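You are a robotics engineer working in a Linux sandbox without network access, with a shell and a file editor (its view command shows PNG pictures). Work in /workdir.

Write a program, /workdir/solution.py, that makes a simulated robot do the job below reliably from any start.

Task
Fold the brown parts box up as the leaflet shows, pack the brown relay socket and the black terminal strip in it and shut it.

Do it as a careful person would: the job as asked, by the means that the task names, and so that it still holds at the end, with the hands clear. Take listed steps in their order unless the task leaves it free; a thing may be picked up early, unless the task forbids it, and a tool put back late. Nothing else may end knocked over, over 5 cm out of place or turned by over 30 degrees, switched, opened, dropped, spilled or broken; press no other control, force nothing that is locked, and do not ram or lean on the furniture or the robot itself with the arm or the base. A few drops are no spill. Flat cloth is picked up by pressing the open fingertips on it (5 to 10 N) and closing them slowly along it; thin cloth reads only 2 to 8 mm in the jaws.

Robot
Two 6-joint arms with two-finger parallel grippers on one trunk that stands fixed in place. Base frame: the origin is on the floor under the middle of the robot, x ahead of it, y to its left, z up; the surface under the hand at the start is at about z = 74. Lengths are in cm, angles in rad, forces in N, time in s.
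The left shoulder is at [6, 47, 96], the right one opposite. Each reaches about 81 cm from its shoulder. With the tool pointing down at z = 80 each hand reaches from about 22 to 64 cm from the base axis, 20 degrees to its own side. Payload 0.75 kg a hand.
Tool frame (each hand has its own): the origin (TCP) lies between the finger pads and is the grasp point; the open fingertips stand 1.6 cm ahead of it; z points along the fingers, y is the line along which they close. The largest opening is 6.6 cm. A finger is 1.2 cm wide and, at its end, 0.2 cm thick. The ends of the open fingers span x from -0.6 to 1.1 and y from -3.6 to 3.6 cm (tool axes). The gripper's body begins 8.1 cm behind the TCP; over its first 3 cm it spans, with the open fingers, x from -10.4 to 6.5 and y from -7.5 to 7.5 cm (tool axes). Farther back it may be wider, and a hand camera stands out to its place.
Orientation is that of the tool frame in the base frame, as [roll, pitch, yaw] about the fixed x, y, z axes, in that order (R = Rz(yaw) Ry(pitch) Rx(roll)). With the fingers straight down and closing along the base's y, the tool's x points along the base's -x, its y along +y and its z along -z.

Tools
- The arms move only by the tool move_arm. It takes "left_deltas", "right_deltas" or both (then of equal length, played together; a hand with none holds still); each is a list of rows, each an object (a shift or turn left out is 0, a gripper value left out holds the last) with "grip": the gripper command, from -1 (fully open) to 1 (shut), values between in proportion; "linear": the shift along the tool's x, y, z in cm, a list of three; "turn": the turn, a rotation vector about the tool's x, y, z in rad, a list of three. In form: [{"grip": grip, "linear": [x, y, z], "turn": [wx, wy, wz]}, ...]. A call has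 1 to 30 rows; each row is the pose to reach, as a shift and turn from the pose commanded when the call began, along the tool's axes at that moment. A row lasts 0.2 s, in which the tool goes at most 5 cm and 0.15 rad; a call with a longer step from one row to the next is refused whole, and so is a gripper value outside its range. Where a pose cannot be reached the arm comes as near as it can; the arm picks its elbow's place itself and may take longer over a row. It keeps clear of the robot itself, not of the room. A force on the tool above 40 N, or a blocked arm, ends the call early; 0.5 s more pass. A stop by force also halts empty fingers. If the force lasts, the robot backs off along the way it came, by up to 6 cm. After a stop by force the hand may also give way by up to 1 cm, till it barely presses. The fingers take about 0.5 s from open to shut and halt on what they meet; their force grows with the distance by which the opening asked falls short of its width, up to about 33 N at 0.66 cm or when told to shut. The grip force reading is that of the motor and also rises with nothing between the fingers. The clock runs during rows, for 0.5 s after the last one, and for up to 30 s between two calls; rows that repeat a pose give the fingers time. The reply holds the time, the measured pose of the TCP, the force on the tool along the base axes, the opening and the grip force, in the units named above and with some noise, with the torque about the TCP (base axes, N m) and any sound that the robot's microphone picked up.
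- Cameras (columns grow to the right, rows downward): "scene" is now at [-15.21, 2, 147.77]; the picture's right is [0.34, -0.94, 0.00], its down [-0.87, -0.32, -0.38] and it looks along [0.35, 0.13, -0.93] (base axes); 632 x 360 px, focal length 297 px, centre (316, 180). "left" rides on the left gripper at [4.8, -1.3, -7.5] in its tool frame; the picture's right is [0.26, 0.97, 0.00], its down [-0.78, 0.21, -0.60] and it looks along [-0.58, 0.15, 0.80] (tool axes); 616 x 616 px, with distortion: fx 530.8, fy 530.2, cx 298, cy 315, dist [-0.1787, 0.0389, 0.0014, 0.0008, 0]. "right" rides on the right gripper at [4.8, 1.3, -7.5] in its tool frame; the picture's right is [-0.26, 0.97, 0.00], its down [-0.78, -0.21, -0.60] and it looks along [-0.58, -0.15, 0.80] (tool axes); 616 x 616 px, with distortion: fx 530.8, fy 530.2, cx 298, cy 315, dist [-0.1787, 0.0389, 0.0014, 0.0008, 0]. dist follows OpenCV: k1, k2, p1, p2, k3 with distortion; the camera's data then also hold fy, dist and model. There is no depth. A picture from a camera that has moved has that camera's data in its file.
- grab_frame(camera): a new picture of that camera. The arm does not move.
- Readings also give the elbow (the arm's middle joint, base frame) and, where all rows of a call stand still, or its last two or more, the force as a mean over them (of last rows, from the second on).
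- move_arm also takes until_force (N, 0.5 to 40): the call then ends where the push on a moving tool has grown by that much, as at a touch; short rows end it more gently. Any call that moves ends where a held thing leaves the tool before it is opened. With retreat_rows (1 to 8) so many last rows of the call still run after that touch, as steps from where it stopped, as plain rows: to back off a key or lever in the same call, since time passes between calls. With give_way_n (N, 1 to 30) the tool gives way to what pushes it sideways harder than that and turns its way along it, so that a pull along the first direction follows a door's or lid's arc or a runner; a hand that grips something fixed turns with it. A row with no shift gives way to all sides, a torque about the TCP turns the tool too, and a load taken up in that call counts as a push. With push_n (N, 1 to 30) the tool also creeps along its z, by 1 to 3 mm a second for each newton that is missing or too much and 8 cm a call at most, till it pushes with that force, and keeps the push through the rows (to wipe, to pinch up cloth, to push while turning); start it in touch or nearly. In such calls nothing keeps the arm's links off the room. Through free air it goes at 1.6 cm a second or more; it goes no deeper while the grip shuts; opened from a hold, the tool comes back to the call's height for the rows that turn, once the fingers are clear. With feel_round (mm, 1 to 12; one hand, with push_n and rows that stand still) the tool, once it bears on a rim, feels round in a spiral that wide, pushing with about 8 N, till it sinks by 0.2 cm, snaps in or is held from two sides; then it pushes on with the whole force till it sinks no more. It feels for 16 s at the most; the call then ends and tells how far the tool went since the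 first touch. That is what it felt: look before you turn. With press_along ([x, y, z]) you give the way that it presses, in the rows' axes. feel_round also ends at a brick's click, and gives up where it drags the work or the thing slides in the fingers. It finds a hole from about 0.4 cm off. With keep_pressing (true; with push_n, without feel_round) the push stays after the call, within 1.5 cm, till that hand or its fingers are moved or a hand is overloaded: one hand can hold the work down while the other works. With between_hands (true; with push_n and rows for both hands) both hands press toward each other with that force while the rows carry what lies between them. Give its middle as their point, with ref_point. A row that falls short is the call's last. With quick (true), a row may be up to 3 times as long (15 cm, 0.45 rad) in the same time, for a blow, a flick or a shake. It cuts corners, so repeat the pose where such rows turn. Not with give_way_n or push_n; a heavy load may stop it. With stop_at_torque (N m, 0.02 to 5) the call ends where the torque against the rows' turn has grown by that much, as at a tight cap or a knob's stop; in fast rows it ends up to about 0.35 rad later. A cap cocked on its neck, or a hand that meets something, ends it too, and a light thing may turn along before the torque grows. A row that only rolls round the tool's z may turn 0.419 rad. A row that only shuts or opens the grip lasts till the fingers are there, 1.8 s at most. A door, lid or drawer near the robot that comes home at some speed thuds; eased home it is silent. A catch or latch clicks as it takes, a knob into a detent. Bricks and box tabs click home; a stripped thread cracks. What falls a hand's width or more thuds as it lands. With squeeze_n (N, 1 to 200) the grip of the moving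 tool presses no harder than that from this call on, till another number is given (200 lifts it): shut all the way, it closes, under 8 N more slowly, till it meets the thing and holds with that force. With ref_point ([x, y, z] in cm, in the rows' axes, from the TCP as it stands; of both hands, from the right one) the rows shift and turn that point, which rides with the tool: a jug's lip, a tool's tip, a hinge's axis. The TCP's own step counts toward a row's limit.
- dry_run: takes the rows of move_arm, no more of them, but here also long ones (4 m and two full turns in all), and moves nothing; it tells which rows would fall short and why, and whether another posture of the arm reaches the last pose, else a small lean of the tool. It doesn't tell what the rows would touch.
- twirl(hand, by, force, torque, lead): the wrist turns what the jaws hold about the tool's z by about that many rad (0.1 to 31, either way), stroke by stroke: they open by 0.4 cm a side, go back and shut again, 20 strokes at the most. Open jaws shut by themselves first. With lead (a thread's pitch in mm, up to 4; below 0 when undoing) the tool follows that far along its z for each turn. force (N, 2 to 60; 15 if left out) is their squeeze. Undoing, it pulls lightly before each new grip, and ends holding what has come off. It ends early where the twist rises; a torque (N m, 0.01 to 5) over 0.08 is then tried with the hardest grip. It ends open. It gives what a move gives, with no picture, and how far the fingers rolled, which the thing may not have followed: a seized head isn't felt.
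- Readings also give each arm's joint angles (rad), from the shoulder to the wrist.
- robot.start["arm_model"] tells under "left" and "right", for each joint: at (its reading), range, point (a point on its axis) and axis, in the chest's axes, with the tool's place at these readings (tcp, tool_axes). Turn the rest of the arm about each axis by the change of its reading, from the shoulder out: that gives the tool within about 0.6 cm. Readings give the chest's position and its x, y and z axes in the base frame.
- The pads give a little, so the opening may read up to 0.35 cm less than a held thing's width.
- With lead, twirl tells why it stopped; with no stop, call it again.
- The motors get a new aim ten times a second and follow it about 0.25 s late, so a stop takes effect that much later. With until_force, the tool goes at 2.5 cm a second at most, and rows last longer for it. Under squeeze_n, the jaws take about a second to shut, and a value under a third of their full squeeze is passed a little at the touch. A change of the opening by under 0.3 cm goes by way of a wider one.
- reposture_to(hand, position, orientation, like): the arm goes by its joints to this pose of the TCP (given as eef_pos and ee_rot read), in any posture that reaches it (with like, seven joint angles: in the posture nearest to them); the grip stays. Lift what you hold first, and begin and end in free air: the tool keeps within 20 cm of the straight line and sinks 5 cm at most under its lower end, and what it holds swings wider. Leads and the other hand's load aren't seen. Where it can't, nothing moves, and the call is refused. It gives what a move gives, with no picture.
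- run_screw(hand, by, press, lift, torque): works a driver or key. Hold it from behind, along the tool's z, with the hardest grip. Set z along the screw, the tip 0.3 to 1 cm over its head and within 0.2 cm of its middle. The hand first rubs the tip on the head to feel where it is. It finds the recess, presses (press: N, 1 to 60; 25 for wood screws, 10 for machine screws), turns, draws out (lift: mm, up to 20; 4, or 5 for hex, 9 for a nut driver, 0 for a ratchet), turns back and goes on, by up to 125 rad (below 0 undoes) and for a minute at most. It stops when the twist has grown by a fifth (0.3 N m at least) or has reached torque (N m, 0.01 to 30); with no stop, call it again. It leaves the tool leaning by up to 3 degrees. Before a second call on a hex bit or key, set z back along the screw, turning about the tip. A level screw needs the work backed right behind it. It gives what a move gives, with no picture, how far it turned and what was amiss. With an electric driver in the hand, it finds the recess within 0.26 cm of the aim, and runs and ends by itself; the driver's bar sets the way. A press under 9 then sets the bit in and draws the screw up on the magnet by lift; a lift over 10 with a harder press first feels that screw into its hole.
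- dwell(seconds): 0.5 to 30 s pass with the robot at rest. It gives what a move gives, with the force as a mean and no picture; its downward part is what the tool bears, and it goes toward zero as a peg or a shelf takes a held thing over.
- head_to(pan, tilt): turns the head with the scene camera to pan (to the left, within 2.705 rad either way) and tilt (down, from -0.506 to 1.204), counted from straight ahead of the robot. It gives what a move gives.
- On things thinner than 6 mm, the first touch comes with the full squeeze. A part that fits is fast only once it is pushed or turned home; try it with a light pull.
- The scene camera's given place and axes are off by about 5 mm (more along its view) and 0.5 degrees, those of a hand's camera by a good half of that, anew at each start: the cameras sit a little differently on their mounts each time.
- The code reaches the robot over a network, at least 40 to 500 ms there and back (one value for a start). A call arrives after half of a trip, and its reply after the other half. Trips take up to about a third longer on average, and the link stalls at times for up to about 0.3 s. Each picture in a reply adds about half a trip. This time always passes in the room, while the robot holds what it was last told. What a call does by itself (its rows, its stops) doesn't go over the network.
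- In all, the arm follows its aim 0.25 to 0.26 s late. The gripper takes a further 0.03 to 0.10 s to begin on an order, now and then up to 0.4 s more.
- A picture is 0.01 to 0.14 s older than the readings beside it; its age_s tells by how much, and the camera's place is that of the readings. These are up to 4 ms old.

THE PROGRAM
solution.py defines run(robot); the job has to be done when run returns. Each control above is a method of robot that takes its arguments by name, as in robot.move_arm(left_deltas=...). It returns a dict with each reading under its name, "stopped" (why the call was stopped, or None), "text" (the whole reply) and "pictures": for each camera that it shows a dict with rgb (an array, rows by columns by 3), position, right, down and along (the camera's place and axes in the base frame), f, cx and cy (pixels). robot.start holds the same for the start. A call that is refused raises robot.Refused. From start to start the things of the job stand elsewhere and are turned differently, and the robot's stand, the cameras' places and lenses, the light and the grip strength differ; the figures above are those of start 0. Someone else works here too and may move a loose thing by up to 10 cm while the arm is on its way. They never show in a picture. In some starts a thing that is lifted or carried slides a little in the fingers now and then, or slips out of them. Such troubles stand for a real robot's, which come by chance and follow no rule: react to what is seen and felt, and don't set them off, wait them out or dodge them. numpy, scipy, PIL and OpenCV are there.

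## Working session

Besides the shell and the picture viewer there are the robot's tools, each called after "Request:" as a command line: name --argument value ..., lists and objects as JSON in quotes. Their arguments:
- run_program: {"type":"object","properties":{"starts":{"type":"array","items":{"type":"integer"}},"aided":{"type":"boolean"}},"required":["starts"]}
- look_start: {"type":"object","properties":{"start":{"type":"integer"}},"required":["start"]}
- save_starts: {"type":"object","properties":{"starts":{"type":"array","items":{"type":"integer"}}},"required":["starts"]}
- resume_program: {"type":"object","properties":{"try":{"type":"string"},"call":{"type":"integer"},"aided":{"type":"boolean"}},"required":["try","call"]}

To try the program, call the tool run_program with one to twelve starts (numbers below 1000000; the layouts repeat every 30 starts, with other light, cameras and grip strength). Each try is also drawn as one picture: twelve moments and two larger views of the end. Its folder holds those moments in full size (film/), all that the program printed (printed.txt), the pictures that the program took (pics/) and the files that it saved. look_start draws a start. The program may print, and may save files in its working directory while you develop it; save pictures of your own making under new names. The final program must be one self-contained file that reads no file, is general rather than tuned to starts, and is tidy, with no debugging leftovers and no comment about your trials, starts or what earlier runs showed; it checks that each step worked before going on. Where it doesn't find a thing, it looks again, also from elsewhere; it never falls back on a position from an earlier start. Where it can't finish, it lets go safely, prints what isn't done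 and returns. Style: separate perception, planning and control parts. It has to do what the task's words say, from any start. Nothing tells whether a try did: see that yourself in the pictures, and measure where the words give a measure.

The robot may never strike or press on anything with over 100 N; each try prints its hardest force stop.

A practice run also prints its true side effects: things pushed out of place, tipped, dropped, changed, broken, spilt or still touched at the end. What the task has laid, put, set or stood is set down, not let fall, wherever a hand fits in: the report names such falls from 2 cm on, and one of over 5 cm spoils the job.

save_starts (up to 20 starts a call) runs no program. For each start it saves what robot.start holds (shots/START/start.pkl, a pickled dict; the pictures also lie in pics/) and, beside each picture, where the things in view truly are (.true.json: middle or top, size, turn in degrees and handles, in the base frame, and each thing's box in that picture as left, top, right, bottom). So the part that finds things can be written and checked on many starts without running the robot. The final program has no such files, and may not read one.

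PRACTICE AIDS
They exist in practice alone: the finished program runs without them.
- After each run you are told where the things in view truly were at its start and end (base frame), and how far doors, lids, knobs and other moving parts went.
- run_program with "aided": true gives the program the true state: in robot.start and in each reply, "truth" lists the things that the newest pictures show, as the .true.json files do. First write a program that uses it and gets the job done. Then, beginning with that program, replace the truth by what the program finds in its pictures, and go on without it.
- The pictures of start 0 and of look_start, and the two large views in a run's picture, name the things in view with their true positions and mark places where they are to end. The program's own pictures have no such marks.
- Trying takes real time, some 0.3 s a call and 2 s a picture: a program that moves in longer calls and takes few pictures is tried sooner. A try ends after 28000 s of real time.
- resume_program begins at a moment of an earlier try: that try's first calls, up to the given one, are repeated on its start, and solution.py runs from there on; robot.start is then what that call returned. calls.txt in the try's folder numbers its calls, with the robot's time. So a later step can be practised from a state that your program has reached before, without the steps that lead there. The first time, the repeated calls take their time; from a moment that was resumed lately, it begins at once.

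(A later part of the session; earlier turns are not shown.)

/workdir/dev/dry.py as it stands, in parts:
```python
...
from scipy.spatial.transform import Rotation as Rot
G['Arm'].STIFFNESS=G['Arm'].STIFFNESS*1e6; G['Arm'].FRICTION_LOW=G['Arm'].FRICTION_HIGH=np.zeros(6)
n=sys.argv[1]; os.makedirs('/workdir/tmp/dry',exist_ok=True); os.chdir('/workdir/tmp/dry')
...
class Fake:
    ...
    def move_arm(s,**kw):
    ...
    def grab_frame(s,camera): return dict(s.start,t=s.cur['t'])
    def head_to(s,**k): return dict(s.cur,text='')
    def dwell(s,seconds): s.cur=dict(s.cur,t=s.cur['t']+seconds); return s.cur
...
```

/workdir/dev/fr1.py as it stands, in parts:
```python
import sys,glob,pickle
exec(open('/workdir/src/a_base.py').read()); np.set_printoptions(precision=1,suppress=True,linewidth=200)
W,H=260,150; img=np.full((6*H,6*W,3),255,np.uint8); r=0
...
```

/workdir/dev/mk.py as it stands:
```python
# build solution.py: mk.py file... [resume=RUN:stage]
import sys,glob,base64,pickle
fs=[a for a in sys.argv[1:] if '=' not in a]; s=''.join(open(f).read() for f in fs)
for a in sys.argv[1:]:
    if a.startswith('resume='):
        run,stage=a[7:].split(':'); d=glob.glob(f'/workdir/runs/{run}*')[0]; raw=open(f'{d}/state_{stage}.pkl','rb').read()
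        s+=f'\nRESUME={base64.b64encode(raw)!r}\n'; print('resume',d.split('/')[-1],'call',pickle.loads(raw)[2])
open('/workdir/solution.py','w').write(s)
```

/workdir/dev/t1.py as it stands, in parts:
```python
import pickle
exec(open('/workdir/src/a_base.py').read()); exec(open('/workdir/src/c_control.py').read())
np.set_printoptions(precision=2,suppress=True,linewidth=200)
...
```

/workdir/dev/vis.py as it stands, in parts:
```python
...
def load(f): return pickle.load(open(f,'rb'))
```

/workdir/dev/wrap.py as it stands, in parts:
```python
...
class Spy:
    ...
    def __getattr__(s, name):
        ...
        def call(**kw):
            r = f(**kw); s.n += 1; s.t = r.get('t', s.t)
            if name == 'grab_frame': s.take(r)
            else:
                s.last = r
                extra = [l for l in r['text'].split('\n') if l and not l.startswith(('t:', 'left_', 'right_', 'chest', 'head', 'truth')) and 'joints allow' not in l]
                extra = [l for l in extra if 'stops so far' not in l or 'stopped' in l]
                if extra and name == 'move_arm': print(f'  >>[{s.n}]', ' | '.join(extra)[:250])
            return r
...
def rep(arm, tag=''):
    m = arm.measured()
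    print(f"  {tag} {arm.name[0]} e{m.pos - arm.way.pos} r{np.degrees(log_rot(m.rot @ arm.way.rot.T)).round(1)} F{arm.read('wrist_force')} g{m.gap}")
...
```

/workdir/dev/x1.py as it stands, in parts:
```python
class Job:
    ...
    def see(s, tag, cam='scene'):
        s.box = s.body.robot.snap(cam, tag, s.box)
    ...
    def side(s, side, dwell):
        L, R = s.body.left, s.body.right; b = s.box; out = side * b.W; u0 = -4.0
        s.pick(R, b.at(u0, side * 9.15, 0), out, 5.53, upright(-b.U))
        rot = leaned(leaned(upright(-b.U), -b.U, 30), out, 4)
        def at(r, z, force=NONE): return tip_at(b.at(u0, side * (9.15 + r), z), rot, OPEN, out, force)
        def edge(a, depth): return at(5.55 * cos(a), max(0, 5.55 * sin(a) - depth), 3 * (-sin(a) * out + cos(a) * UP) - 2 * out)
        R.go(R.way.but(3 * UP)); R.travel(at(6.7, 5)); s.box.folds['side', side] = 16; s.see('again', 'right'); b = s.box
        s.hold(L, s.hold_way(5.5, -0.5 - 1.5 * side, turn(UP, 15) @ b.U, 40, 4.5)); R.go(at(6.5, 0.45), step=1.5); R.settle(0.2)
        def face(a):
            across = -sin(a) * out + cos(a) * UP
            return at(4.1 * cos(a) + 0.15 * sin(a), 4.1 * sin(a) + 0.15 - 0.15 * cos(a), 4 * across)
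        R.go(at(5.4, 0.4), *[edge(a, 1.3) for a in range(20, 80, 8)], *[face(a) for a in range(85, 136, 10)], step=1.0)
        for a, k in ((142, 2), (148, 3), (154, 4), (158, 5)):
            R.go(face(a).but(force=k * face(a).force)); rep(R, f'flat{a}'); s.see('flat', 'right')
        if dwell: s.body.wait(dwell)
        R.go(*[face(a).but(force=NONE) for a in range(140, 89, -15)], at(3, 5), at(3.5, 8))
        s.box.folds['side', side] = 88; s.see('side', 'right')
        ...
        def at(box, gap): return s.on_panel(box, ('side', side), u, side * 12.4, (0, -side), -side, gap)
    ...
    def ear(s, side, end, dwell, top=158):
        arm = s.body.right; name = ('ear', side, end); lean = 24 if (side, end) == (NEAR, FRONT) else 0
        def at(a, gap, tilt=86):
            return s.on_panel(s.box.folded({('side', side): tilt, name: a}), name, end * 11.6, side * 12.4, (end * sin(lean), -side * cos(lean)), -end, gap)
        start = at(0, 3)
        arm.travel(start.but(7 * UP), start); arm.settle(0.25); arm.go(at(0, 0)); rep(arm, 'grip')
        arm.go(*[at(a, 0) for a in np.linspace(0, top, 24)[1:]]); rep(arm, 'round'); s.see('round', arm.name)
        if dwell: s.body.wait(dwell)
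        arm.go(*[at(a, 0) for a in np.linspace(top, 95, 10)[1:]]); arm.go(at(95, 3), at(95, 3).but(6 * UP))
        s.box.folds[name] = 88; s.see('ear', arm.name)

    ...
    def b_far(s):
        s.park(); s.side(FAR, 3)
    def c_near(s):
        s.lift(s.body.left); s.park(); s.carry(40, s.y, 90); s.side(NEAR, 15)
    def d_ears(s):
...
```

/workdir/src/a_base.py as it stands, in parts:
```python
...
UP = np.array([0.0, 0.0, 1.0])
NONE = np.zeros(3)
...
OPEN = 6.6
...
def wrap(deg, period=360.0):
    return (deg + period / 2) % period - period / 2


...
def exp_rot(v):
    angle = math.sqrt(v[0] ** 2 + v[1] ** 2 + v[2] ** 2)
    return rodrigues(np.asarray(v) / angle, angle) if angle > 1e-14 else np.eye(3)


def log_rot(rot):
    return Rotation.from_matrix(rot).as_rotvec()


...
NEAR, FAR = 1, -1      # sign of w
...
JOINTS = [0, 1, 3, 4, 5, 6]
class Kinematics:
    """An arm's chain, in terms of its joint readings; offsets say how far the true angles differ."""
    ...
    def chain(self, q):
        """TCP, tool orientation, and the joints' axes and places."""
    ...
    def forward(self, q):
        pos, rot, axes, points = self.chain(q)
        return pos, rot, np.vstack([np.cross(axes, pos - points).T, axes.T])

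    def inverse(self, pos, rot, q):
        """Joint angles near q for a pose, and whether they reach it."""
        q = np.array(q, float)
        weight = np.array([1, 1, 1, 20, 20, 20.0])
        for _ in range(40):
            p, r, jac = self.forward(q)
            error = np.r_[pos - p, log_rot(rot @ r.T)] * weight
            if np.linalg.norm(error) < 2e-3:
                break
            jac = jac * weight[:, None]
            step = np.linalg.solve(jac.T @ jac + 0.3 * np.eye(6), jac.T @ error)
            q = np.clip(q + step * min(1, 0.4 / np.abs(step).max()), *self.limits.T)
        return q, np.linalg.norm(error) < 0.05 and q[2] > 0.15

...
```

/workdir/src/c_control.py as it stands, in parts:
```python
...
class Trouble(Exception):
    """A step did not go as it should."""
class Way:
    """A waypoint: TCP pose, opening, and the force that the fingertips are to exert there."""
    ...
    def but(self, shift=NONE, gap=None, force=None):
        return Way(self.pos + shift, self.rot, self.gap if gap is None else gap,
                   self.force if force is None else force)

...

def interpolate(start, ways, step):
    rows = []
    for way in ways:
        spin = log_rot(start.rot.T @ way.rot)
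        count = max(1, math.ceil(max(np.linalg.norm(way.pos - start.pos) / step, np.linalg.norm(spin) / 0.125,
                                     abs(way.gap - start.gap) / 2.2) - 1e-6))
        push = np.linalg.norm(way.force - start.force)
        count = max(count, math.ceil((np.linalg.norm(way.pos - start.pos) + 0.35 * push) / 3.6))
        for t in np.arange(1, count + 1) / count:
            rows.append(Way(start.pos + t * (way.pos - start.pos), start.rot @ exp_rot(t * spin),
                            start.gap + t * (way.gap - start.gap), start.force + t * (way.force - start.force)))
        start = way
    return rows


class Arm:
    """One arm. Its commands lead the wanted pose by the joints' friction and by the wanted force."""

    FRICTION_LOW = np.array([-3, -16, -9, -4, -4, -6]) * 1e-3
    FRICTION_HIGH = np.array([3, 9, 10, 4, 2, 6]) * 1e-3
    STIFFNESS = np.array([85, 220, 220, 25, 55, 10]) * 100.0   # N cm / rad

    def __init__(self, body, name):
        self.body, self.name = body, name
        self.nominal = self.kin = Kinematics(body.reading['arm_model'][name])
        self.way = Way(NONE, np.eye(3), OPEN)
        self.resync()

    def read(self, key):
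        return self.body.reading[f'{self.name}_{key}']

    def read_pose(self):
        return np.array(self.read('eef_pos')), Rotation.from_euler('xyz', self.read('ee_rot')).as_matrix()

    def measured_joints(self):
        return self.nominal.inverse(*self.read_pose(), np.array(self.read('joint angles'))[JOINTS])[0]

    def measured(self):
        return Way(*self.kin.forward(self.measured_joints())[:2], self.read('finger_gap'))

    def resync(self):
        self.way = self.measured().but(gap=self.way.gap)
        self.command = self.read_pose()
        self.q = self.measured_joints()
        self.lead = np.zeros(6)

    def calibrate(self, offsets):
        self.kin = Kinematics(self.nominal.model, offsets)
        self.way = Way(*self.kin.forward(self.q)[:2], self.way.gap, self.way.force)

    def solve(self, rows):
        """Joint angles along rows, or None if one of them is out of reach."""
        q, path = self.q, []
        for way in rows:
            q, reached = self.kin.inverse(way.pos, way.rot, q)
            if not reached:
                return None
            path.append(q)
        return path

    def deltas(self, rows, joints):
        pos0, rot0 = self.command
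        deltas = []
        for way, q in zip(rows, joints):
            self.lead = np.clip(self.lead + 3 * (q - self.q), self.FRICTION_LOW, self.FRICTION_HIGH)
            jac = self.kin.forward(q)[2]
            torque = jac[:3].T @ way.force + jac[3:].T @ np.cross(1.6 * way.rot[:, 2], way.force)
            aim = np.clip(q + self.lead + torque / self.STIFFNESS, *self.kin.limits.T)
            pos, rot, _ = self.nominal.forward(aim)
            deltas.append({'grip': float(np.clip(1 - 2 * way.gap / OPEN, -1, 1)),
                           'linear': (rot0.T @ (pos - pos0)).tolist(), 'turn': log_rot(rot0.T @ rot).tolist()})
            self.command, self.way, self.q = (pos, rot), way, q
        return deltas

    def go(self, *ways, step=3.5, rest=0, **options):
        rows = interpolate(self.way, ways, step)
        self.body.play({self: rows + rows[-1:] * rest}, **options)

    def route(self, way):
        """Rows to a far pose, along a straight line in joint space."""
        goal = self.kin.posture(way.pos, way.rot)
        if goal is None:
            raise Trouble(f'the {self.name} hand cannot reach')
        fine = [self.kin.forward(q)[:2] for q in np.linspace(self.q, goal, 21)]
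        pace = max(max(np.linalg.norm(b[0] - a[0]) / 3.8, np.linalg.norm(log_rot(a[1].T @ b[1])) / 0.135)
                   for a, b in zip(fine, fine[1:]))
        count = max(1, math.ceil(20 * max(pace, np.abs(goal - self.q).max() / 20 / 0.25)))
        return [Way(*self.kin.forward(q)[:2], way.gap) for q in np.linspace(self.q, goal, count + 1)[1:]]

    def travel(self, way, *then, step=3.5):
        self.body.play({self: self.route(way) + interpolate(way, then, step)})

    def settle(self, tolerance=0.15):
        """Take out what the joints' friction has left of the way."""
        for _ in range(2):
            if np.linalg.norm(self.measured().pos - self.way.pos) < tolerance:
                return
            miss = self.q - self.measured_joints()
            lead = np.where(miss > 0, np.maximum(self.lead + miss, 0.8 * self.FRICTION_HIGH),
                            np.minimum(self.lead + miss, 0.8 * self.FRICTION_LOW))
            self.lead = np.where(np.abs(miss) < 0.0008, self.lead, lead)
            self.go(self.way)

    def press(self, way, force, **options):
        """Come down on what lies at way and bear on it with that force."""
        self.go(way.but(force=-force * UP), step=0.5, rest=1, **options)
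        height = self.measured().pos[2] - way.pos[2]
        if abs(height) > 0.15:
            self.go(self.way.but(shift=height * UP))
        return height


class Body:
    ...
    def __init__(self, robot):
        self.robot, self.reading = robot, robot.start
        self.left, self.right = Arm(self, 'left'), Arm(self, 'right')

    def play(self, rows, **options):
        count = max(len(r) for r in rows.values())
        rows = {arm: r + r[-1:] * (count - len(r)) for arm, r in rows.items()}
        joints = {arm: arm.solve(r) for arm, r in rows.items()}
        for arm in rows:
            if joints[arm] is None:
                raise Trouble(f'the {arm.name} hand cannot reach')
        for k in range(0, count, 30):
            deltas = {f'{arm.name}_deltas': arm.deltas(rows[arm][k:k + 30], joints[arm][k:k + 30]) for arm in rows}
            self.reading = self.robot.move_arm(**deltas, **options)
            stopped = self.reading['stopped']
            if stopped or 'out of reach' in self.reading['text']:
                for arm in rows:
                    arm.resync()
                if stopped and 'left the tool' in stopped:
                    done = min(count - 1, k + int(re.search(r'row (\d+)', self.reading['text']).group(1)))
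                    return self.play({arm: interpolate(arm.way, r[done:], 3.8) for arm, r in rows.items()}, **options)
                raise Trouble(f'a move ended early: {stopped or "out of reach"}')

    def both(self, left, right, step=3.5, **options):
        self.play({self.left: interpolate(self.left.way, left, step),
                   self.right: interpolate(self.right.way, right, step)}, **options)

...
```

```bash
cd /workdir; ls tmp dev runs; ls runs/023_start24 | head -50; cat runs/023_start24/printed.txt | tail -40
```

```text
dev:
a2.py
a3.py
a4.py
a5.py
cal1.py
cal2.py
cal3.py
dry.py
e1.py
e2.py
e3.py
e4.py
fit0.py
fr1.py
kin.py
lay.py
lib0.py
lib1.py
mk.py
show.py
t1.py
vis.py
wrap.py
x1.py
x2.py
x3.py
x4.py

runs:
003_start27
004_start24
005_start24
006_start24
007_start26
008_start24
009_start24
010_start24
011_start24
012_start24
013_start24
014_start24
014_start27
014_start9
015_start24
016_start24
017_start24
018_start24
019_start24
020_start24
021_start24
022_start24
023_start24
024_start24
025_start24
026_start24
026_start27
026_start9

tmp:
cal.pkl
dry
m0.png
m1.png
m2.png
s.png
calls.txt
film
film.png
p023.pkl
p024.pkl
p025.pkl
p026.pkl
p027.pkl
p028.pkl
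p029.pkl
p030.pkl
p031.pkl
p032.pkl
p033.pkl
pics
printed.txt
solution.py
state_end.pkl
state_f_raise.pkl
state_g_roll.pkl
== f_raise call 128 t0
  >>[129] stops so far: 1, the hardest at 40 N
  >>[130] stops so far: 1, the hardest at 40 N
  >>[131] stops so far: 1, the hardest at 40 N
  >>[132] stops so far: 1, the hardest at 40 N
  >>[133] stops so far: 1, the hardest at 40 N
  >>[134] stops so far: 1, the hardest at 40 N
  >>[135] stops so far: 1, the hardest at 40 N
  half l e[ 0.27  0.45 -0.7 ] r[0.8 0.1 0.3] F[-3.4, 9.0, 1.4] g0.01
#23 t261 half: (30.1,-19.6,90) fr=53 to=11 in=36 sN=82 eNf=81 eNb=80 sF=84 eFf=84 eFb=77
  >>[137] stops so far: 1, the hardest at 40 N
  up l e[ 0.14 -0.16 -0.07] r[ 0.  -0.1  0.4] F[-3.7, 11.7, 2.8] g0.01
#24 t264 up: (30.1,-19.6,90) fr=94 to=41 in=39 sN=79 eNf=118 eNb=80 sF=80 eFf=118 eFb=76
  >>[140] stops so far: 1, the hardest at 40 N
#25 t270 raised: (30.1,-19.6,90) fr=52 to=21 in=19 sN=79 eNf=82 eNb=80 sF=79 eFf=85 eFb=76
  >>[142] stops so far: 1, the hardest at 40 N
  drag r e[ 1.06 -0.1   0.14] r[-0.2 -1.4  0.4] F[-1.7, -5.8, 24.3] g1.55
#26 t273 shift: (31.0,-9.9,89) fr=48 to=20 in=19 sN=79 eNf=81 eNb=80 sF=79 eFf=84 eFb=77
#27 t273 shift: (31.0,-9.9,89) fr=48 to=20 in=19 sN=79 eNf=81 eNb=80 sF=79 eFf=84 eFb=77
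== g_roll call 144 t273
  >>[145] stops so far: 1, the hardest at 40 N
  >>[146] stops so far: 1, the hardest at 40 N
  flat l e[0.31 0.49 0.31] r[0.8 0.3 0.4] F[-7.9, 24.0, 16.4] g5.78
#28 t278 flat: (31.0,-9.9,89) fr=96 to=45 in=33 sN=78 eNf=120 eNb=80 sF=77 eFf=123 eFb=77
  >>[148] stops so far: 1, the hardest at 40 N
  135 l e[ 0.31 -0.16  2.2 ] r[-1.  -0.5  0.1] F[-10.1, 21.0, 27.5] g3.18
#29 t280 135: (31.0,-9.9,89) fr=96 to=46 in=33 sN=78 eNf=128 eNb=80 sF=78 eFf=125 eFb=77
  >>[150] stops so far: 1, the hardest at 40 N
  180 l e[ 0.24 -1.79  3.4 ] r[-4.1 -1.9 -0.2] F[0.9, -6.1, 20.6] g0.92
#30 t281 180: (31.0,-9.9,89) fr=95 to=48 in=33 sN=79 eNf=125 eNb=80 sF=79 eFf=124 eFb=77
  >>[152] stops so far: 1, the hardest at 40 N
  pinch l e[ 0.26 -1.75  3.38] r[-4.1 -2.  -0.3] F[0.8, -5.6, 19.5] g0.0
#31 t283 pinch: (31.0,-9.9,89) fr=95 to=50 in=32 sN=79 eNf=125 eNb=80 sF=80 eFf=125 eFb=77
  >>[154] stops so far: 1, the hardest at 40 N
#32 t285 done: (31.0,-9.9,89) fr=75 to=33 in=23 sN=79 eNf=86 eNb=80 sF=79 eFf=86 eFb=77
#33 t285 done: (31.0,-9.9,89) fr=75 to=33 in=23 sN=79 eNf=86 eNb=80 sF=79 eFf=86
== end call 156 t285
```

View /workdir/start0/pics/000_scene.png

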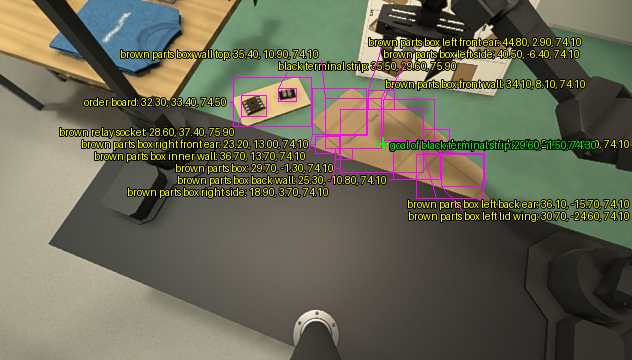

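```bash
cd /workdir; ls runs/023_start24/film runs/023_start24/pics; python3 -c "
import json
t=json.load(open('shots/24/pics/000_scene.true.json'))
print(t.keys())
for x in t['things']: print(x)
"
```

```text
runs/023_start24/film:
00_123s.png
01_138s.png
02_155s.png
03_178s.png
04_207s.png
05_233s.png
06_261s.png
07_264s.png
08_273s.png
09_280s.png
10_283s.png
11_285s.png

runs/023_start24/pics:
160_scene.json
160_scene.png
169_scene.json
169_scene.png
171_scene.json
171_scene.png
174_scene.json
174_scene.png
176_scene.json
176_scene.png
177_left.json
177_left.png
180_scene.json
180_scene.png
182_scene.json
182_scene.png
184_scene.json
184_scene.png
186_scene.json
186_scene.png
188_scene.json
188_scene.png
189_left.json
189_left.png
dict_keys(['time_s', 'things'])
{'name': 'brown parts box', 'centre': [39.2, -4.7, 74.1], 'size': [18.3, 15.3, 0.3], 'yaw': -178.0, 'tilt': 0, 'foot_top_z': [74.0, 74.3], 'box': [355, 223, 399, 275]}
{'name': 'brown relay socket', 'centre': [46.5, 21.1, 75.9], 'size': [4.7, 5.4, 1.8], 'yaw': 173.0, 'tilt': 0, 'foot_top_z': [75.0, 76.7], 'box': [313, 207, 329, 221]}
{'name': 'brown parts box inside', 'top': [39.2, -4.9, 74.3], 'size': [15.6, 11.6], 'yaw': -178.0}
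{'name': 'black terminal strip', 'centre': [49.0, 31.2, 75.9], 'size': [5.0, 3.5, 1.8], 'yaw': -112.0, 'tilt': 0, 'foot_top_z': [75.0, 76.8], 'box': [295, 199, 307, 209]}
{'name': 'brown parts box inner wall', 'centre': [38.6, 11.8, 74.1], 'handles': [[38.6, 13.7, 74.1]], 'moves': 'turns', 'axis': [1.0, 0.04, 0.0], 'pivot': [38.7, 9.1, 74.1], 'now': -0.0, 'shut_open': [90.0, 0.0], 'box': [325, 218, 347, 257]}
{'name': 'brown parts box wall top', 'centre': [38.7, 8.8, 74.1], 'moves': 'turns', 'axis': [1.0, 0.04, 0.0], 'pivot': [38.8, 8.4, 74.1], 'now': -0.0, 'shut_open': [90.0, 0.0], 'box': [338, 221, 349, 258]}
{'name': 'order board', 'centre': [47.7, 26.5, 74.5], 'size': [11.0, 21.0, 1.0], 'yaw': 168.0, 'tilt': 0, 'foot_top_z': [74.0, 75.0], 'box': [284, 194, 337, 229]}
{'name': 'brown parts box front wall', 'centre': [38.9, 5.7, 74.1], 'moves': 'turns', 'axis': [1.0, 0.04, 0.0], 'pivot': [39.0, 2.9, 74.1], 'now': -0.0, 'shut_open': [90.0, 0.0], 'box': [340, 220, 362, 263]}
{'name': 'brown parts box right side', 'centre': [27.3, -5.1, 74.1], 'moves': 'turns', 'axis': [-0.04, 1.0, 0.0], 'pivot': [30.1, -5.0, 74.1], 'now': -0.0, 'shut_open': [90.0, 0.0], 'box': [353, 263, 397, 290]}
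{'name': 'brown parts box back wall', 'centre': [39.6, -15.1, 74.1], 'moves': 'turns', 'axis': [-1.0, -0.04, 0.0], 'pivot': [39.5, -12.4, 74.1], 'now': -0.0, 'shut_open': [90.0, 0.0], 'box': [398, 232, 415, 279]}
{'name': 'brown parts box right front ear', 'centre': [27.0, 5.1, 74.1], 'handles': [[27.3, 7.4, 74.1]], 'moves': 'turns', 'axis': [1.0, 0.04, 0.0], 'pivot': [27.0, 2.2, 74.1], 'now': -0.0, 'shut_open': [90.0, 0.0], 'box': [337, 259, 355, 277]}
{'name': 'brown parts box right back ear', 'centre': [27.7, -15.4, 74.1], 'handles': [[28.2, -17.6, 74.1]], 'moves': 'turns', 'axis': [-1.0, -0.04, 0.0], 'pivot': [27.5, -12.5, 74.1], 'now': 0.0, 'shut_open': [90.0, 0.0], 'box': [397, 275, 416, 293]}
{'name': 'brown parts box left front ear', 'centre': [50.8, 6.0, 74.1], 'handles': [[49.6, 8.2, 74.1]], 'moves': 'turns', 'axis': [1.0, 0.04, 0.0], 'pivot': [50.9, 3.0, 74.1], 'now': -0.0, 'shut_open': [90.0, 0.0], 'box': [349, 212, 364, 223]}
{'name': 'brown parts box left side', 'centre': [51.2, -4.3, 74.1], 'moves': 'turns', 'axis': [0.04, -1.0, 0.0], 'pivot': [48.4, -4.4, 74.1], 'now': -0.0, 'shut_open': [90.0, 0.0], 'box': [363, 214, 399, 232]}
{'name': 'brown parts box left back ear', 'centre': [51.5, -14.5, 74.1], 'handles': [[50.5, -16.8, 74.1]], 'moves': 'turns', 'axis': [-1.0, -0.04, 0.0], 'pivot': [51.5, -11.6, 74.1], 'now': 0.0, 'shut_open': [90.0, 0.0], 'box': [398, 222, 414, 235]}
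{'name': 'brown parts box lid', 'centre': [40.0, -25.0, 74.1], 'moves': 'turns', 'axis': [-1.0, -0.04, 0.0], 'pivot': [39.7, -17.9, 74.1], 'now': 0.0, 'shut_open': [90.0, 0.0], 'box': [414, 237, 460, 291]}
```

View /workdir/runs/023_start24/film.png

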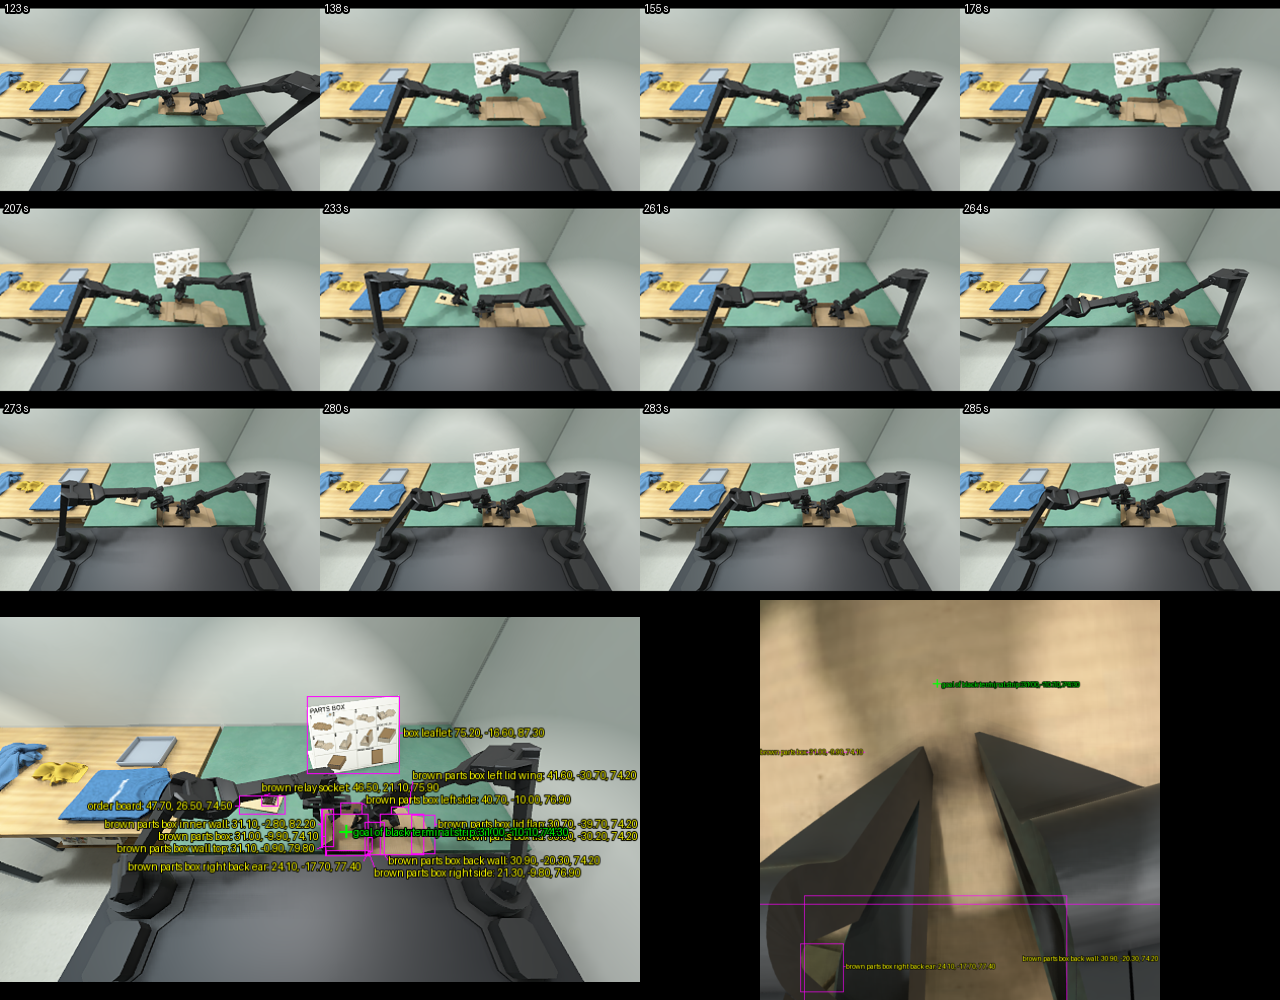

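```bash
cd /workdir; python3 - <<'E'
s=open('src/c_control.py').read()
a=s.index('class Arm:'); b=s.index('    def go(self')
s=s[:a]+'''class Arm:
    """One arm. Its commands lead the wanted pose by the joints' sag and friction and by the wanted force."""

    STIFFNESS = np.array([85, 220, 220, 25, 55, 10]) * 100.0       # N cm / rad
    SAG = np.array([0, 2.5, 2.3, 10, 7.5, 0]) * 1e-3               # rad per N m of the arm's weight
    FRICTION = np.array([4.5, 4, 9.5, 2.5, 2.5, 6]) * 1e-3         # rad
    LOAD_FRICTION = np.array([0, 1.15, 0, 2, 1.2, 0]) * 1e-3       # rad per N m

    def __init__(self, body, name):
        self.body, self.name = body, name
        self.nominal = self.kin = Kinematics(body.reading['arm_model'][name])
        self.way = Way(NONE, np.eye(3), OPEN)
        self.q, self.command = None, None
        self.lead, self.trim = np.zeros(6), np.zeros(6)

    def read(self, key):
        return self.body.reading[f'{self.name}_{key}']

    def measured_joints(self):
        rot = Rotation.from_euler('xyz', self.read('ee_rot')).as_matrix()
        return self.nominal.inverse(np.array(self.read('eef_pos')), rot, np.array(self.read('joint angles'))[JOINTS])[0]

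    def measured(self):
        return Way(*self.kin.forward(self.measured_joints())[:2], self.read('finger_gap'))

    def sync(self):
        """Command the present pose outright, so that the rows that follow have a known origin."""
        self.q = self.measured_joints()
        self.way = self.measured().but(gap=self.way.gap)
        self.lead, self.trim = np.zeros(6), np.zeros(6)
        pos, rot = self.command = self.nominal.forward(self.q - self.SAG * self.kin.weight(self.q))[:2]
        self.body.reading = self.body.robot.reposture_to(
            hand=self.name, position=pos.tolist(), orientation=Rotation.from_matrix(rot).as_euler('xyz').tolist(),
            like=self.read('joint angles'))

    def calibrate(self, offsets):
        self.kin = Kinematics(self.nominal.model, offsets)
        self.way = Way(*self.kin.forward(self.q)[:2], self.way.gap, self.way.force)

    def solve(self, rows):
        """Joint angles along rows, or None if one of them is out of reach."""
        q, path = self.q, []
        for way in rows:
            q, reached = self.kin.inverse(way.pos, way.rot, q)
            if not reached:
                return None
            path.append(q)
        return path

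    def dead_band(self, weight):
        return self.FRICTION + self.LOAD_FRICTION * np.abs(weight)

    def deltas(self, rows, joints):
        pos0, rot0 = self.command
        deltas = []
        for way, q in zip(rows, joints):
            weight = self.kin.weight(q)
            band = self.dead_band(weight)
            self.lead = np.clip(self.lead + 3 * (q - self.q), -band, band)
            self.trim = self.trim * np.exp(-np.abs(q - self.q) / 0.15)
            jac = self.kin.forward(q)[2]
            torque = jac[:3].T @ way.force + jac[3:].T @ np.cross(1.6 * way.rot[:, 2], way.force)
            aim = q + self.lead + self.trim - self.SAG * weight + torque / self.STIFFNESS
            pos, rot, _ = self.nominal.forward(np.clip(aim, *self.kin.limits.T))
            deltas.append({'grip': float(np.clip(1 - 2 * way.gap / OPEN, -1, 1)),
                           'linear': (rot0.T @ (pos - pos0)).tolist(), 'turn': log_rot(rot0.T @ rot).tolist()})
            self.command, self.way, self.q = (pos, rot), way, q
        return deltas

'''+s[b:]
a=s.index('    def settle('); b=s.index('    def press(')
s=s[:a]+'''    def settle(self, tolerance=0.15):
        """Take out what the joints' friction has left of the way."""
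        for _ in range(3):
            if np.linalg.norm(self.measured().pos - self.way.pos) < tolerance:
                return
            miss = self.q - self.measured_joints()
            miss[np.abs(miss) < 0.001] = 0
            edge = 0.8 * self.dead_band(self.kin.weight(self.q)) * np.sign(miss)
            stuck = (edge - self.lead) * miss > 0
            self.trim += np.where(stuck, 0.5, 1) * miss
            self.lead = np.where(stuck, edge, self.lead)
            self.go(self.way)

'''+s[b:]
s=s.replace("        self.left, self.right = Arm(self, 'left'), Arm(self, 'right')\n","        self.left, self.right = Arm(self, 'left'), Arm(self, 'right')\n        self.left.sync()\n        self.right.sync()\n")
s=s.replace("""                for arm in rows:
                    arm.resync()
                if stopped and 'left the tool' in stopped:
                    done = min(count - 1, k + int(re.search(r'row (\\d+)', self.reading['text']).group(1)))
""","""                text = self.reading['text']
                for arm in rows:
                    arm.sync()
                if stopped and 'left the tool' in stopped:
                    done = min(count - 1, k + int(re.search(r'row (\\d+)', text).group(1)))
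""")
open('src/c_control.py','w').write(s)
s=open('src/a_base.py').read()
s=s.replace('''    def inverse(self, pos''','''    def weight(self, q):
        """The torque (N m) of the arm's own weight at each joint."""
        tcp, _, axes, points = self.chain(q)
        torque = np.zeros(6)
        for last, mass, middle in ((1, 0.8, (points[1] + points[2]) / 2), (2, 0.9, (points[2] + points[4]) / 2),
                                   (5, 0.9, 0.6 * points[4] + 0.4 * tcp)):
            torque[:last + 1] += 0.098 * mass * np.sum(np.cross(middle - points, -UP) * axes, axis=1)[:last + 1]
        return torque

    def inverse(self, pos''')
open('src/a_base.py','w').write(s)
s=open('dev/dry.py').read()
s=s.replace("G['Arm'].FRICTION_LOW=G['Arm'].FRICTION_HIGH=np.zeros(6)","G['Arm'].FRICTION=G['Arm'].SAG=G['Arm'].LOAD_FRICTION=np.zeros(6)")
s=s.replace("    def head_to(s,**k)","    def reposture_to(s,**k): return dict(s.cur,text='')\n    def head_to(s,**k)")
open('dev/dry.py','w').write(s)
s=open('dev/wrap.py').read()
s=s.replace("if extra and name == 'move_arm'","if extra and name in ('move_arm', 'reposture_to')")
open('dev/wrap.py','w').write(s)
s=open('dev/x1.py').read()
s=s.replace("""        for a, k in ((142, 2), (148, 3), (154, 4), (158, 5)):
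            R.go(face(a).but(force=k * face(a).force)); rep(R, f'flat{a}'); s.see('flat', 'right')
""","""        R.go(face(143).but(force=2.5 * face(143).force)); rep(R, f'flat'); s.see('flat', 'right')
""").replace("s.side(FAR, 3)","s.side(FAR, 12)").replace("s.side(NEAR, 15)","s.side(NEAR, 12)")
s=s.replace("""        start = at(0, 3)
        arm.travel(start.but(7 * UP), start); arm.settle(0.25); arm.go(at(0, 0)); rep(arm, 'grip')
        arm.go(*[at(a, 0) for a in np.linspace(0, top, 24)[1:]])""","""        a0 = s.box.folds[name]; start = at(a0, 3)
        arm.travel(start.but(7 * UP), start); arm.settle(0.25); arm.go(at(a0, 0)); rep(arm, 'grip')
        arm.go(*[at(a, 0) for a in np.linspace(a0, top, 24)[1:]])""")
open('dev/x1.py','w').write(s)
E
python3 dev/mk.py src/a_base.py src/c_control.py dev/wrap.py dev/x1.py; python3 dev/dry.py 24
```

```text
== a_place call 2 t0
== b_far call 9 t14
!! 16 side<b_far r~leaf:finger=1.5
== c_near call 28 t52
== d_ears call 53 t97
== e_front call 93 t177
!! 76 pick<e_front r~eFf:rail=1.4
!! 77 pick<e_front r~eFf:rail=1.5
== f_raise call 108 t198
!! 85 drag<f_raise r~eFb:d405=0.6 r~eNb:d405=1.4
== g_roll call 120 t222
!! 92 g_roll l~cam:rail=1.4
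!! 93 g_roll l~cam:rail=1.2
!! 94 g_roll l~cam:rail=1.2
!! 95 g_roll l~cam:rail=1.2
== end call 140 t235
dry ok t 235.2 calls 95
```

Request:
run_program --starts '[24]' --aided true

```text
start 24: the program crashed; ended at 74 s after 40 calls; force stops 0; side effects: lot box left side is still touched; picture: runs/027_start24/film.png
truly, at the start (base frame, cm): brown parts box middle [39.2, -4.7, 74.1], turned -178.0 degrees; brown relay socket middle [46.5, 21.1, 75.9], turned 173.0 degrees; brown parts box inside top [39.2, -4.9, 74.3], turned -178.0 degrees; black terminal strip middle [49.0, 31.2, 75.9], turned -112.0 degrees; brown parts box inner wall middle [38.6, 11.8, 74.1], turned to -0.0 degrees (shut 90.0, open 0.0); brown parts box wall top middle [38.7, 8.8, 74.1], turned to -0.0 degrees (shut 90.0, open 0.0); order board middle [47.7, 26.5, 74.5], turned 168.0 degrees; brown parts box front wall middle [38.9, 5.7, 74.1], turned to -0.0 degrees (shut 90.0, open 0.0); brown parts box right side middle [27.3, -5.1, 74.1], turned to -0.0 degrees (shut 90.0, open 0.0); brown parts box back wall middle [39.6, -15.1, 74.1], turned to -0.0 degrees (shut 90.0, open 0.0); brown parts box right front ear middle [27.0, 5.1, 74.1], turned to -0.0 degrees (shut 90.0, open 0.0); brown parts box right back ear middle [27.7, -15.4, 74.1], turned to 0.0 degrees (shut 90.0, open 0.0); brown parts box left front ear middle [50.8, 6.0, 74.1], turned to -0.0 degrees (shut 90.0, open 0.0); brown parts box left side middle [51.2, -4.3, 74.1], turned to -0.0 degrees (shut 90.0, open 0.0); brown parts box left back ear middle [51.5, -14.5, 74.1], turned to 0.0 degrees (shut 90.0, open 0.0); brown parts box lid middle [40.0, -25.0, 74.1], turned to 0.0 degrees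 (shut 90.0, open 0.0)
truly, at the end (base frame, cm): brown parts box middle [39.9, -19.2, 74.2], turned 180.0 degrees; brown relay socket middle [46.5, 21.1, 75.9], turned 173.0 degrees; brown parts box inside top [39.9, -19.4, 74.4], turned 180.0 degrees; black terminal strip middle [49.0, 31.2, 75.9], turned -112.0 degrees; brown parts box left side middle [49.2, -19.2, 77.0], turned to 87.3 degrees (shut 90.0, open 0.0); brown parts box left back ear middle [49.8, -29.4, 77.0], turned to -13.5 degrees (shut 90.0, open 0.0); brown parts box left front ear middle [50.0, -9.1, 76.9], turned to -13.5 degrees (shut 90.0, open 0.0); brown parts box inner wall middle [40.1, -2.6, 74.2], turned to -0.0 degrees (shut 90.0, open 0.0); brown parts box wall top middle [40.0, -5.7, 74.2], turned to -0.0 degrees (shut 90.0, open 0.0); brown parts box right front ear middle [28.1, -8.8, 74.2], turned to 0.4 degrees (shut 90.0, open 0.0); brown parts box front wall middle [40.0, -8.8, 74.2], turned to 0.4 degrees (shut 90.0, open 0.0); brown parts box back wall middle [39.9, -29.6, 74.3], turned to -0.8 degrees (shut 90.0, open 0.0); brown parts box left lid wing middle [50.6, -39.9, 74.3], turned to 0.1 degrees (shut 90.0, open 0.0); brown parts box right side middle [28.0, -19.1, 74.2], turned to 0.3 degrees (shut 90.0, open 0.0); brown parts box lid middle [39.8, -39.5, 74.2], turned to 0.1 degrees (shut 90.0, open 0.0); brown parts box right back ear middle [28.0, -29.4, 74.3], turned to 0.2 degrees (shut 90.0, open 0.0)
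truly, parts that move: brown parts box inner wall turns from 90 (shut) to 0 (open) degrees: -0 at the start, -0 to -0 on the way, -0 at the end; brown parts box wall top turns from 90 (shut) to 0 (open) degrees: -0 at the start, -0.1 to -0 on the way, -0 at the end; brown parts box front wall turns from 90 (shut) to 0 (open) degrees: -0 at the start, -0 to 0.4 on the way, 0.4 at the end; brown parts box right side turns from 90 (shut) to 0 (open) degrees: -0 at the start, -0 to 0.3 on the way, 0.3 at the end; brown parts box back wall turns from 90 (shut) to 0 (open) degrees: -0 at the start, -0.8 to 0.2 on the way, -0.8 at the end; brown parts box right front ear turns from 90 (shut) to 0 (open) degrees: -0 at the start, -0 to 0.4 on the way, 0.4 at the end; brown parts box right back ear turns from 90 (shut) to 0 (open) degrees: 0 at the start, 0 to 0.2 on the way, 0.2 at the end; brown parts box left front ear turns from 90 (shut) to 0 (open) degrees: -0 at the start, -29.6 to 0.3 on the way, -13.5 at the end
== a_place call 2 t2
  drag r e[-0.12 -0.16  0.03] r[-0.2  0.3  0.4] F[0.0, 1.0, 6.5] g6.58
#1 t16 moved: (35.1,-16.9,92) 
== b_far call 9 t16
  down -0.04 r e[-0.01 -0.01 -0.04] r[-0.1  0.  -0.3] F[-0.9, -0.5, 20.5] g6.59
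  squeeze r e[-0.13  0.01 -0.04] r[-0.2  0.4 -0.3] F[-4.1, -2.1, 23.7] g6.27
  up r e[-0.29 -0.06 -0.16] r[ 1.1  0.8 -1.1] F[6.6, 3.3, 14.1] g5.69
#2 t33 picked: (35.1,-16.7,91) sF=40
#3 t39 again: (34.4,-16.9,91) sF=16
  flat r e[ 0.16 -0.13  0.25] r[-0.  -0.3  1.3] F[5.5, -1.1, 14.0] g6.61
#4 t50 flat: (34.4,-17.0,91) sF=140 eFf=-9 eFb=-9
#5 t65 side: (34.4,-17.1,91) sF=88 eFf=-14 eFb=-14
== c_near call 33 t65
  grip r e[ 0.11  0.01 -0.12] r[ 0.2 -0.4 -0.4] F[-3.2, -2.2, 2.2] g0.19
Traceback (most recent call last):
  File "solution.py", line 605, in run
    getattr(JOB, k)()
    ~~~~~~~~~~~~~~~^^
  File "solution.py", line 560, in c_near
    s.lift(s.body.left); s.park(); s.carry(40, s.y, 90); s.side(NEAR, 12)
                                   ~~~~~~~^^^^^^^^^^^^^
  File "solution.py", line 538, in carry
    R.go(at(goal, 0), step=2); R.settle(0.2); R.go(at(goal, 3), at(goal, 3).but(7 * UP)); s.box = goal; s.see('carried')
                                              ~~~~^^^^^^^^^^^^^^^^^^^^^^^^^^^^^^^^^^^^^^
  File "solution.py", line 336, in go
    self.body.play({self: rows + rows[-1:] * rest}, **options)
    ~~~~~~~~~~~~~~^^^^^^^^^^^^^^^^^^^^^^^^^^^^^^^^^^^^^^^^^^^^
  File "solution.py", line 392, in play
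    self.reading = self.robot.move_arm(**deltas, **options)
                   ~~~~~~~~~~~~~~~~~~~^^^^^^^^^^^^^^^^^^^^^
  File "solution.py", line 430, in call
    r = f(**kw); s.n += 1; s.t = r.get('t', s.t)
Refused: row 3 steps farther than a row can; nothing moved
```

```bash
cd /workdir; python3 - <<'E'
s=open('src/c_control.py').read()
a=s.index('    def deltas('); b=s.index('    def go(self')
s=s[:a]+'''    def aim(self, way, q):
        """The pose to command so that the joints come to q and the fingertips exert the way's force."""
        weight = self.kin.weight(q)
        band = self.dead_band(weight)
        self.lead = np.clip(self.lead + 3 * (q - self.q), -band, band)
        self.trim = self.trim * np.exp(-np.abs(q - self.q) / 0.15)
        self.way, self.q = way, q
        jac = self.kin.forward(q)[2]
        torque = jac[:3].T @ way.force + jac[3:].T @ np.cross(1.6 * way.rot[:, 2], way.force)
        aim = q + self.lead + self.trim - self.SAG * weight + torque / self.STIFFNESS
        return Way(*self.nominal.forward(np.clip(aim, *self.kin.limits.T))[:2], way.gap)

    def deltas(self, aims):
        pos, rot = self.command.pos, self.command.rot
        self.command = aims[-1]
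        return [{'grip': float(np.clip(1 - 2 * aim.gap / OPEN, -1, 1)), 'linear': (rot.T @ (aim.pos - pos)).tolist(),
                 'turn': log_rot(rot.T @ aim.rot).tolist()} for aim in aims]

'''+s[b:]
s=s.replace('''        pos, rot = self.command = self.nominal.forward(self.q - self.SAG * self.kin.weight(self.q))[:2]
''','''        pos, rot, _ = self.nominal.forward(self.q - self.SAG * self.kin.weight(self.q))
        self.command = Way(pos, rot, self.way.gap)
''')
a=s.index('def interpolate('); b=s.index('class Arm:')
s=s[:a]+'''def distance(a, b):
    """The shift (cm) and the turn (rad) between two waypoints."""
    return np.linalg.norm(b.pos - a.pos), np.linalg.norm(log_rot(a.rot.T @ b.rot))


def between(a, b, count):
    """count even steps from waypoint a to b."""
    spin = log_rot(a.rot.T @ b.rot)
    return [Way(a.pos + t * (b.pos - a.pos), a.rot @ exp_rot(t * spin), a.gap + t * (b.gap - a.gap),
                a.force + t * (b.force - a.force)) for t in np.arange(1, count + 1) / count]


def interpolate(start, ways, step):
    rows = []
    for way in ways:
        shift, spin = distance(start, way)
        need = max(shift / step, spin / 0.125, abs(way.gap - start.gap) / 2.2, np.linalg.norm(way.force - start.force) / 10)
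        rows += between(start, way, max(1, math.ceil(need - 1e-6)))
        start = way
    return rows


'''+s[b:]
a=s.index('        for k in range(0, count, 30):'); b=s.index('    def both(')
s=s[:a]+'''        aims, source = {arm: [arm.command] for arm in rows}, []
        for k in range(count):
            goal = {arm: arm.aim(rows[arm][k], joints[arm][k]) for arm in rows}
            steps = np.array([distance(aims[arm][-1], goal[arm]) for arm in rows]) / (4.9, 0.147)
            parts = max(1, math.ceil(steps.max()))
            source += [k] * parts
            for arm in rows:
                aims[arm] += between(aims[arm][-1], goal[arm], parts)
        for k in range(0, len(source), 30):
            deltas = {f'{arm.name}_deltas': arm.deltas(aims[arm][k + 1:k + 31]) for arm in rows}
            self.reading = self.robot.move_arm(**deltas, **options)
            stopped, text = self.reading['stopped'], self.reading['text']
            if stopped or 'out of reach' in text:
                for arm in rows:
                    arm.sync()
                if stopped and 'left the tool' in stopped:
                    done = source[min(len(source) - 1, k + int(re.search(r'row (\\d+)', text).group(1)))]
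                    return self.play({arm: interpolate(arm.way, r[done:], 3.8) for arm, r in rows.items()}, **options)
                raise Trouble(f'a move ended early: {stopped or "out of reach"}')

'''+s[b:]
open('src/c_control.py','w').write(s)
s=open('dev/x1.py').read()
s=s.replace("s.side(FAR, 12)","s.side(FAR, 10)").replace("s.side(NEAR, 12)","s.side(NEAR, 10)")
open('dev/x1.py','w').write(s)
E
python3 dev/mk.py src/a_base.py src/c_control.py dev/wrap.py dev/x1.py; python3 dev/dry.py 24 | tail -1
```

```text
dry ok t 230.2 calls 95
```

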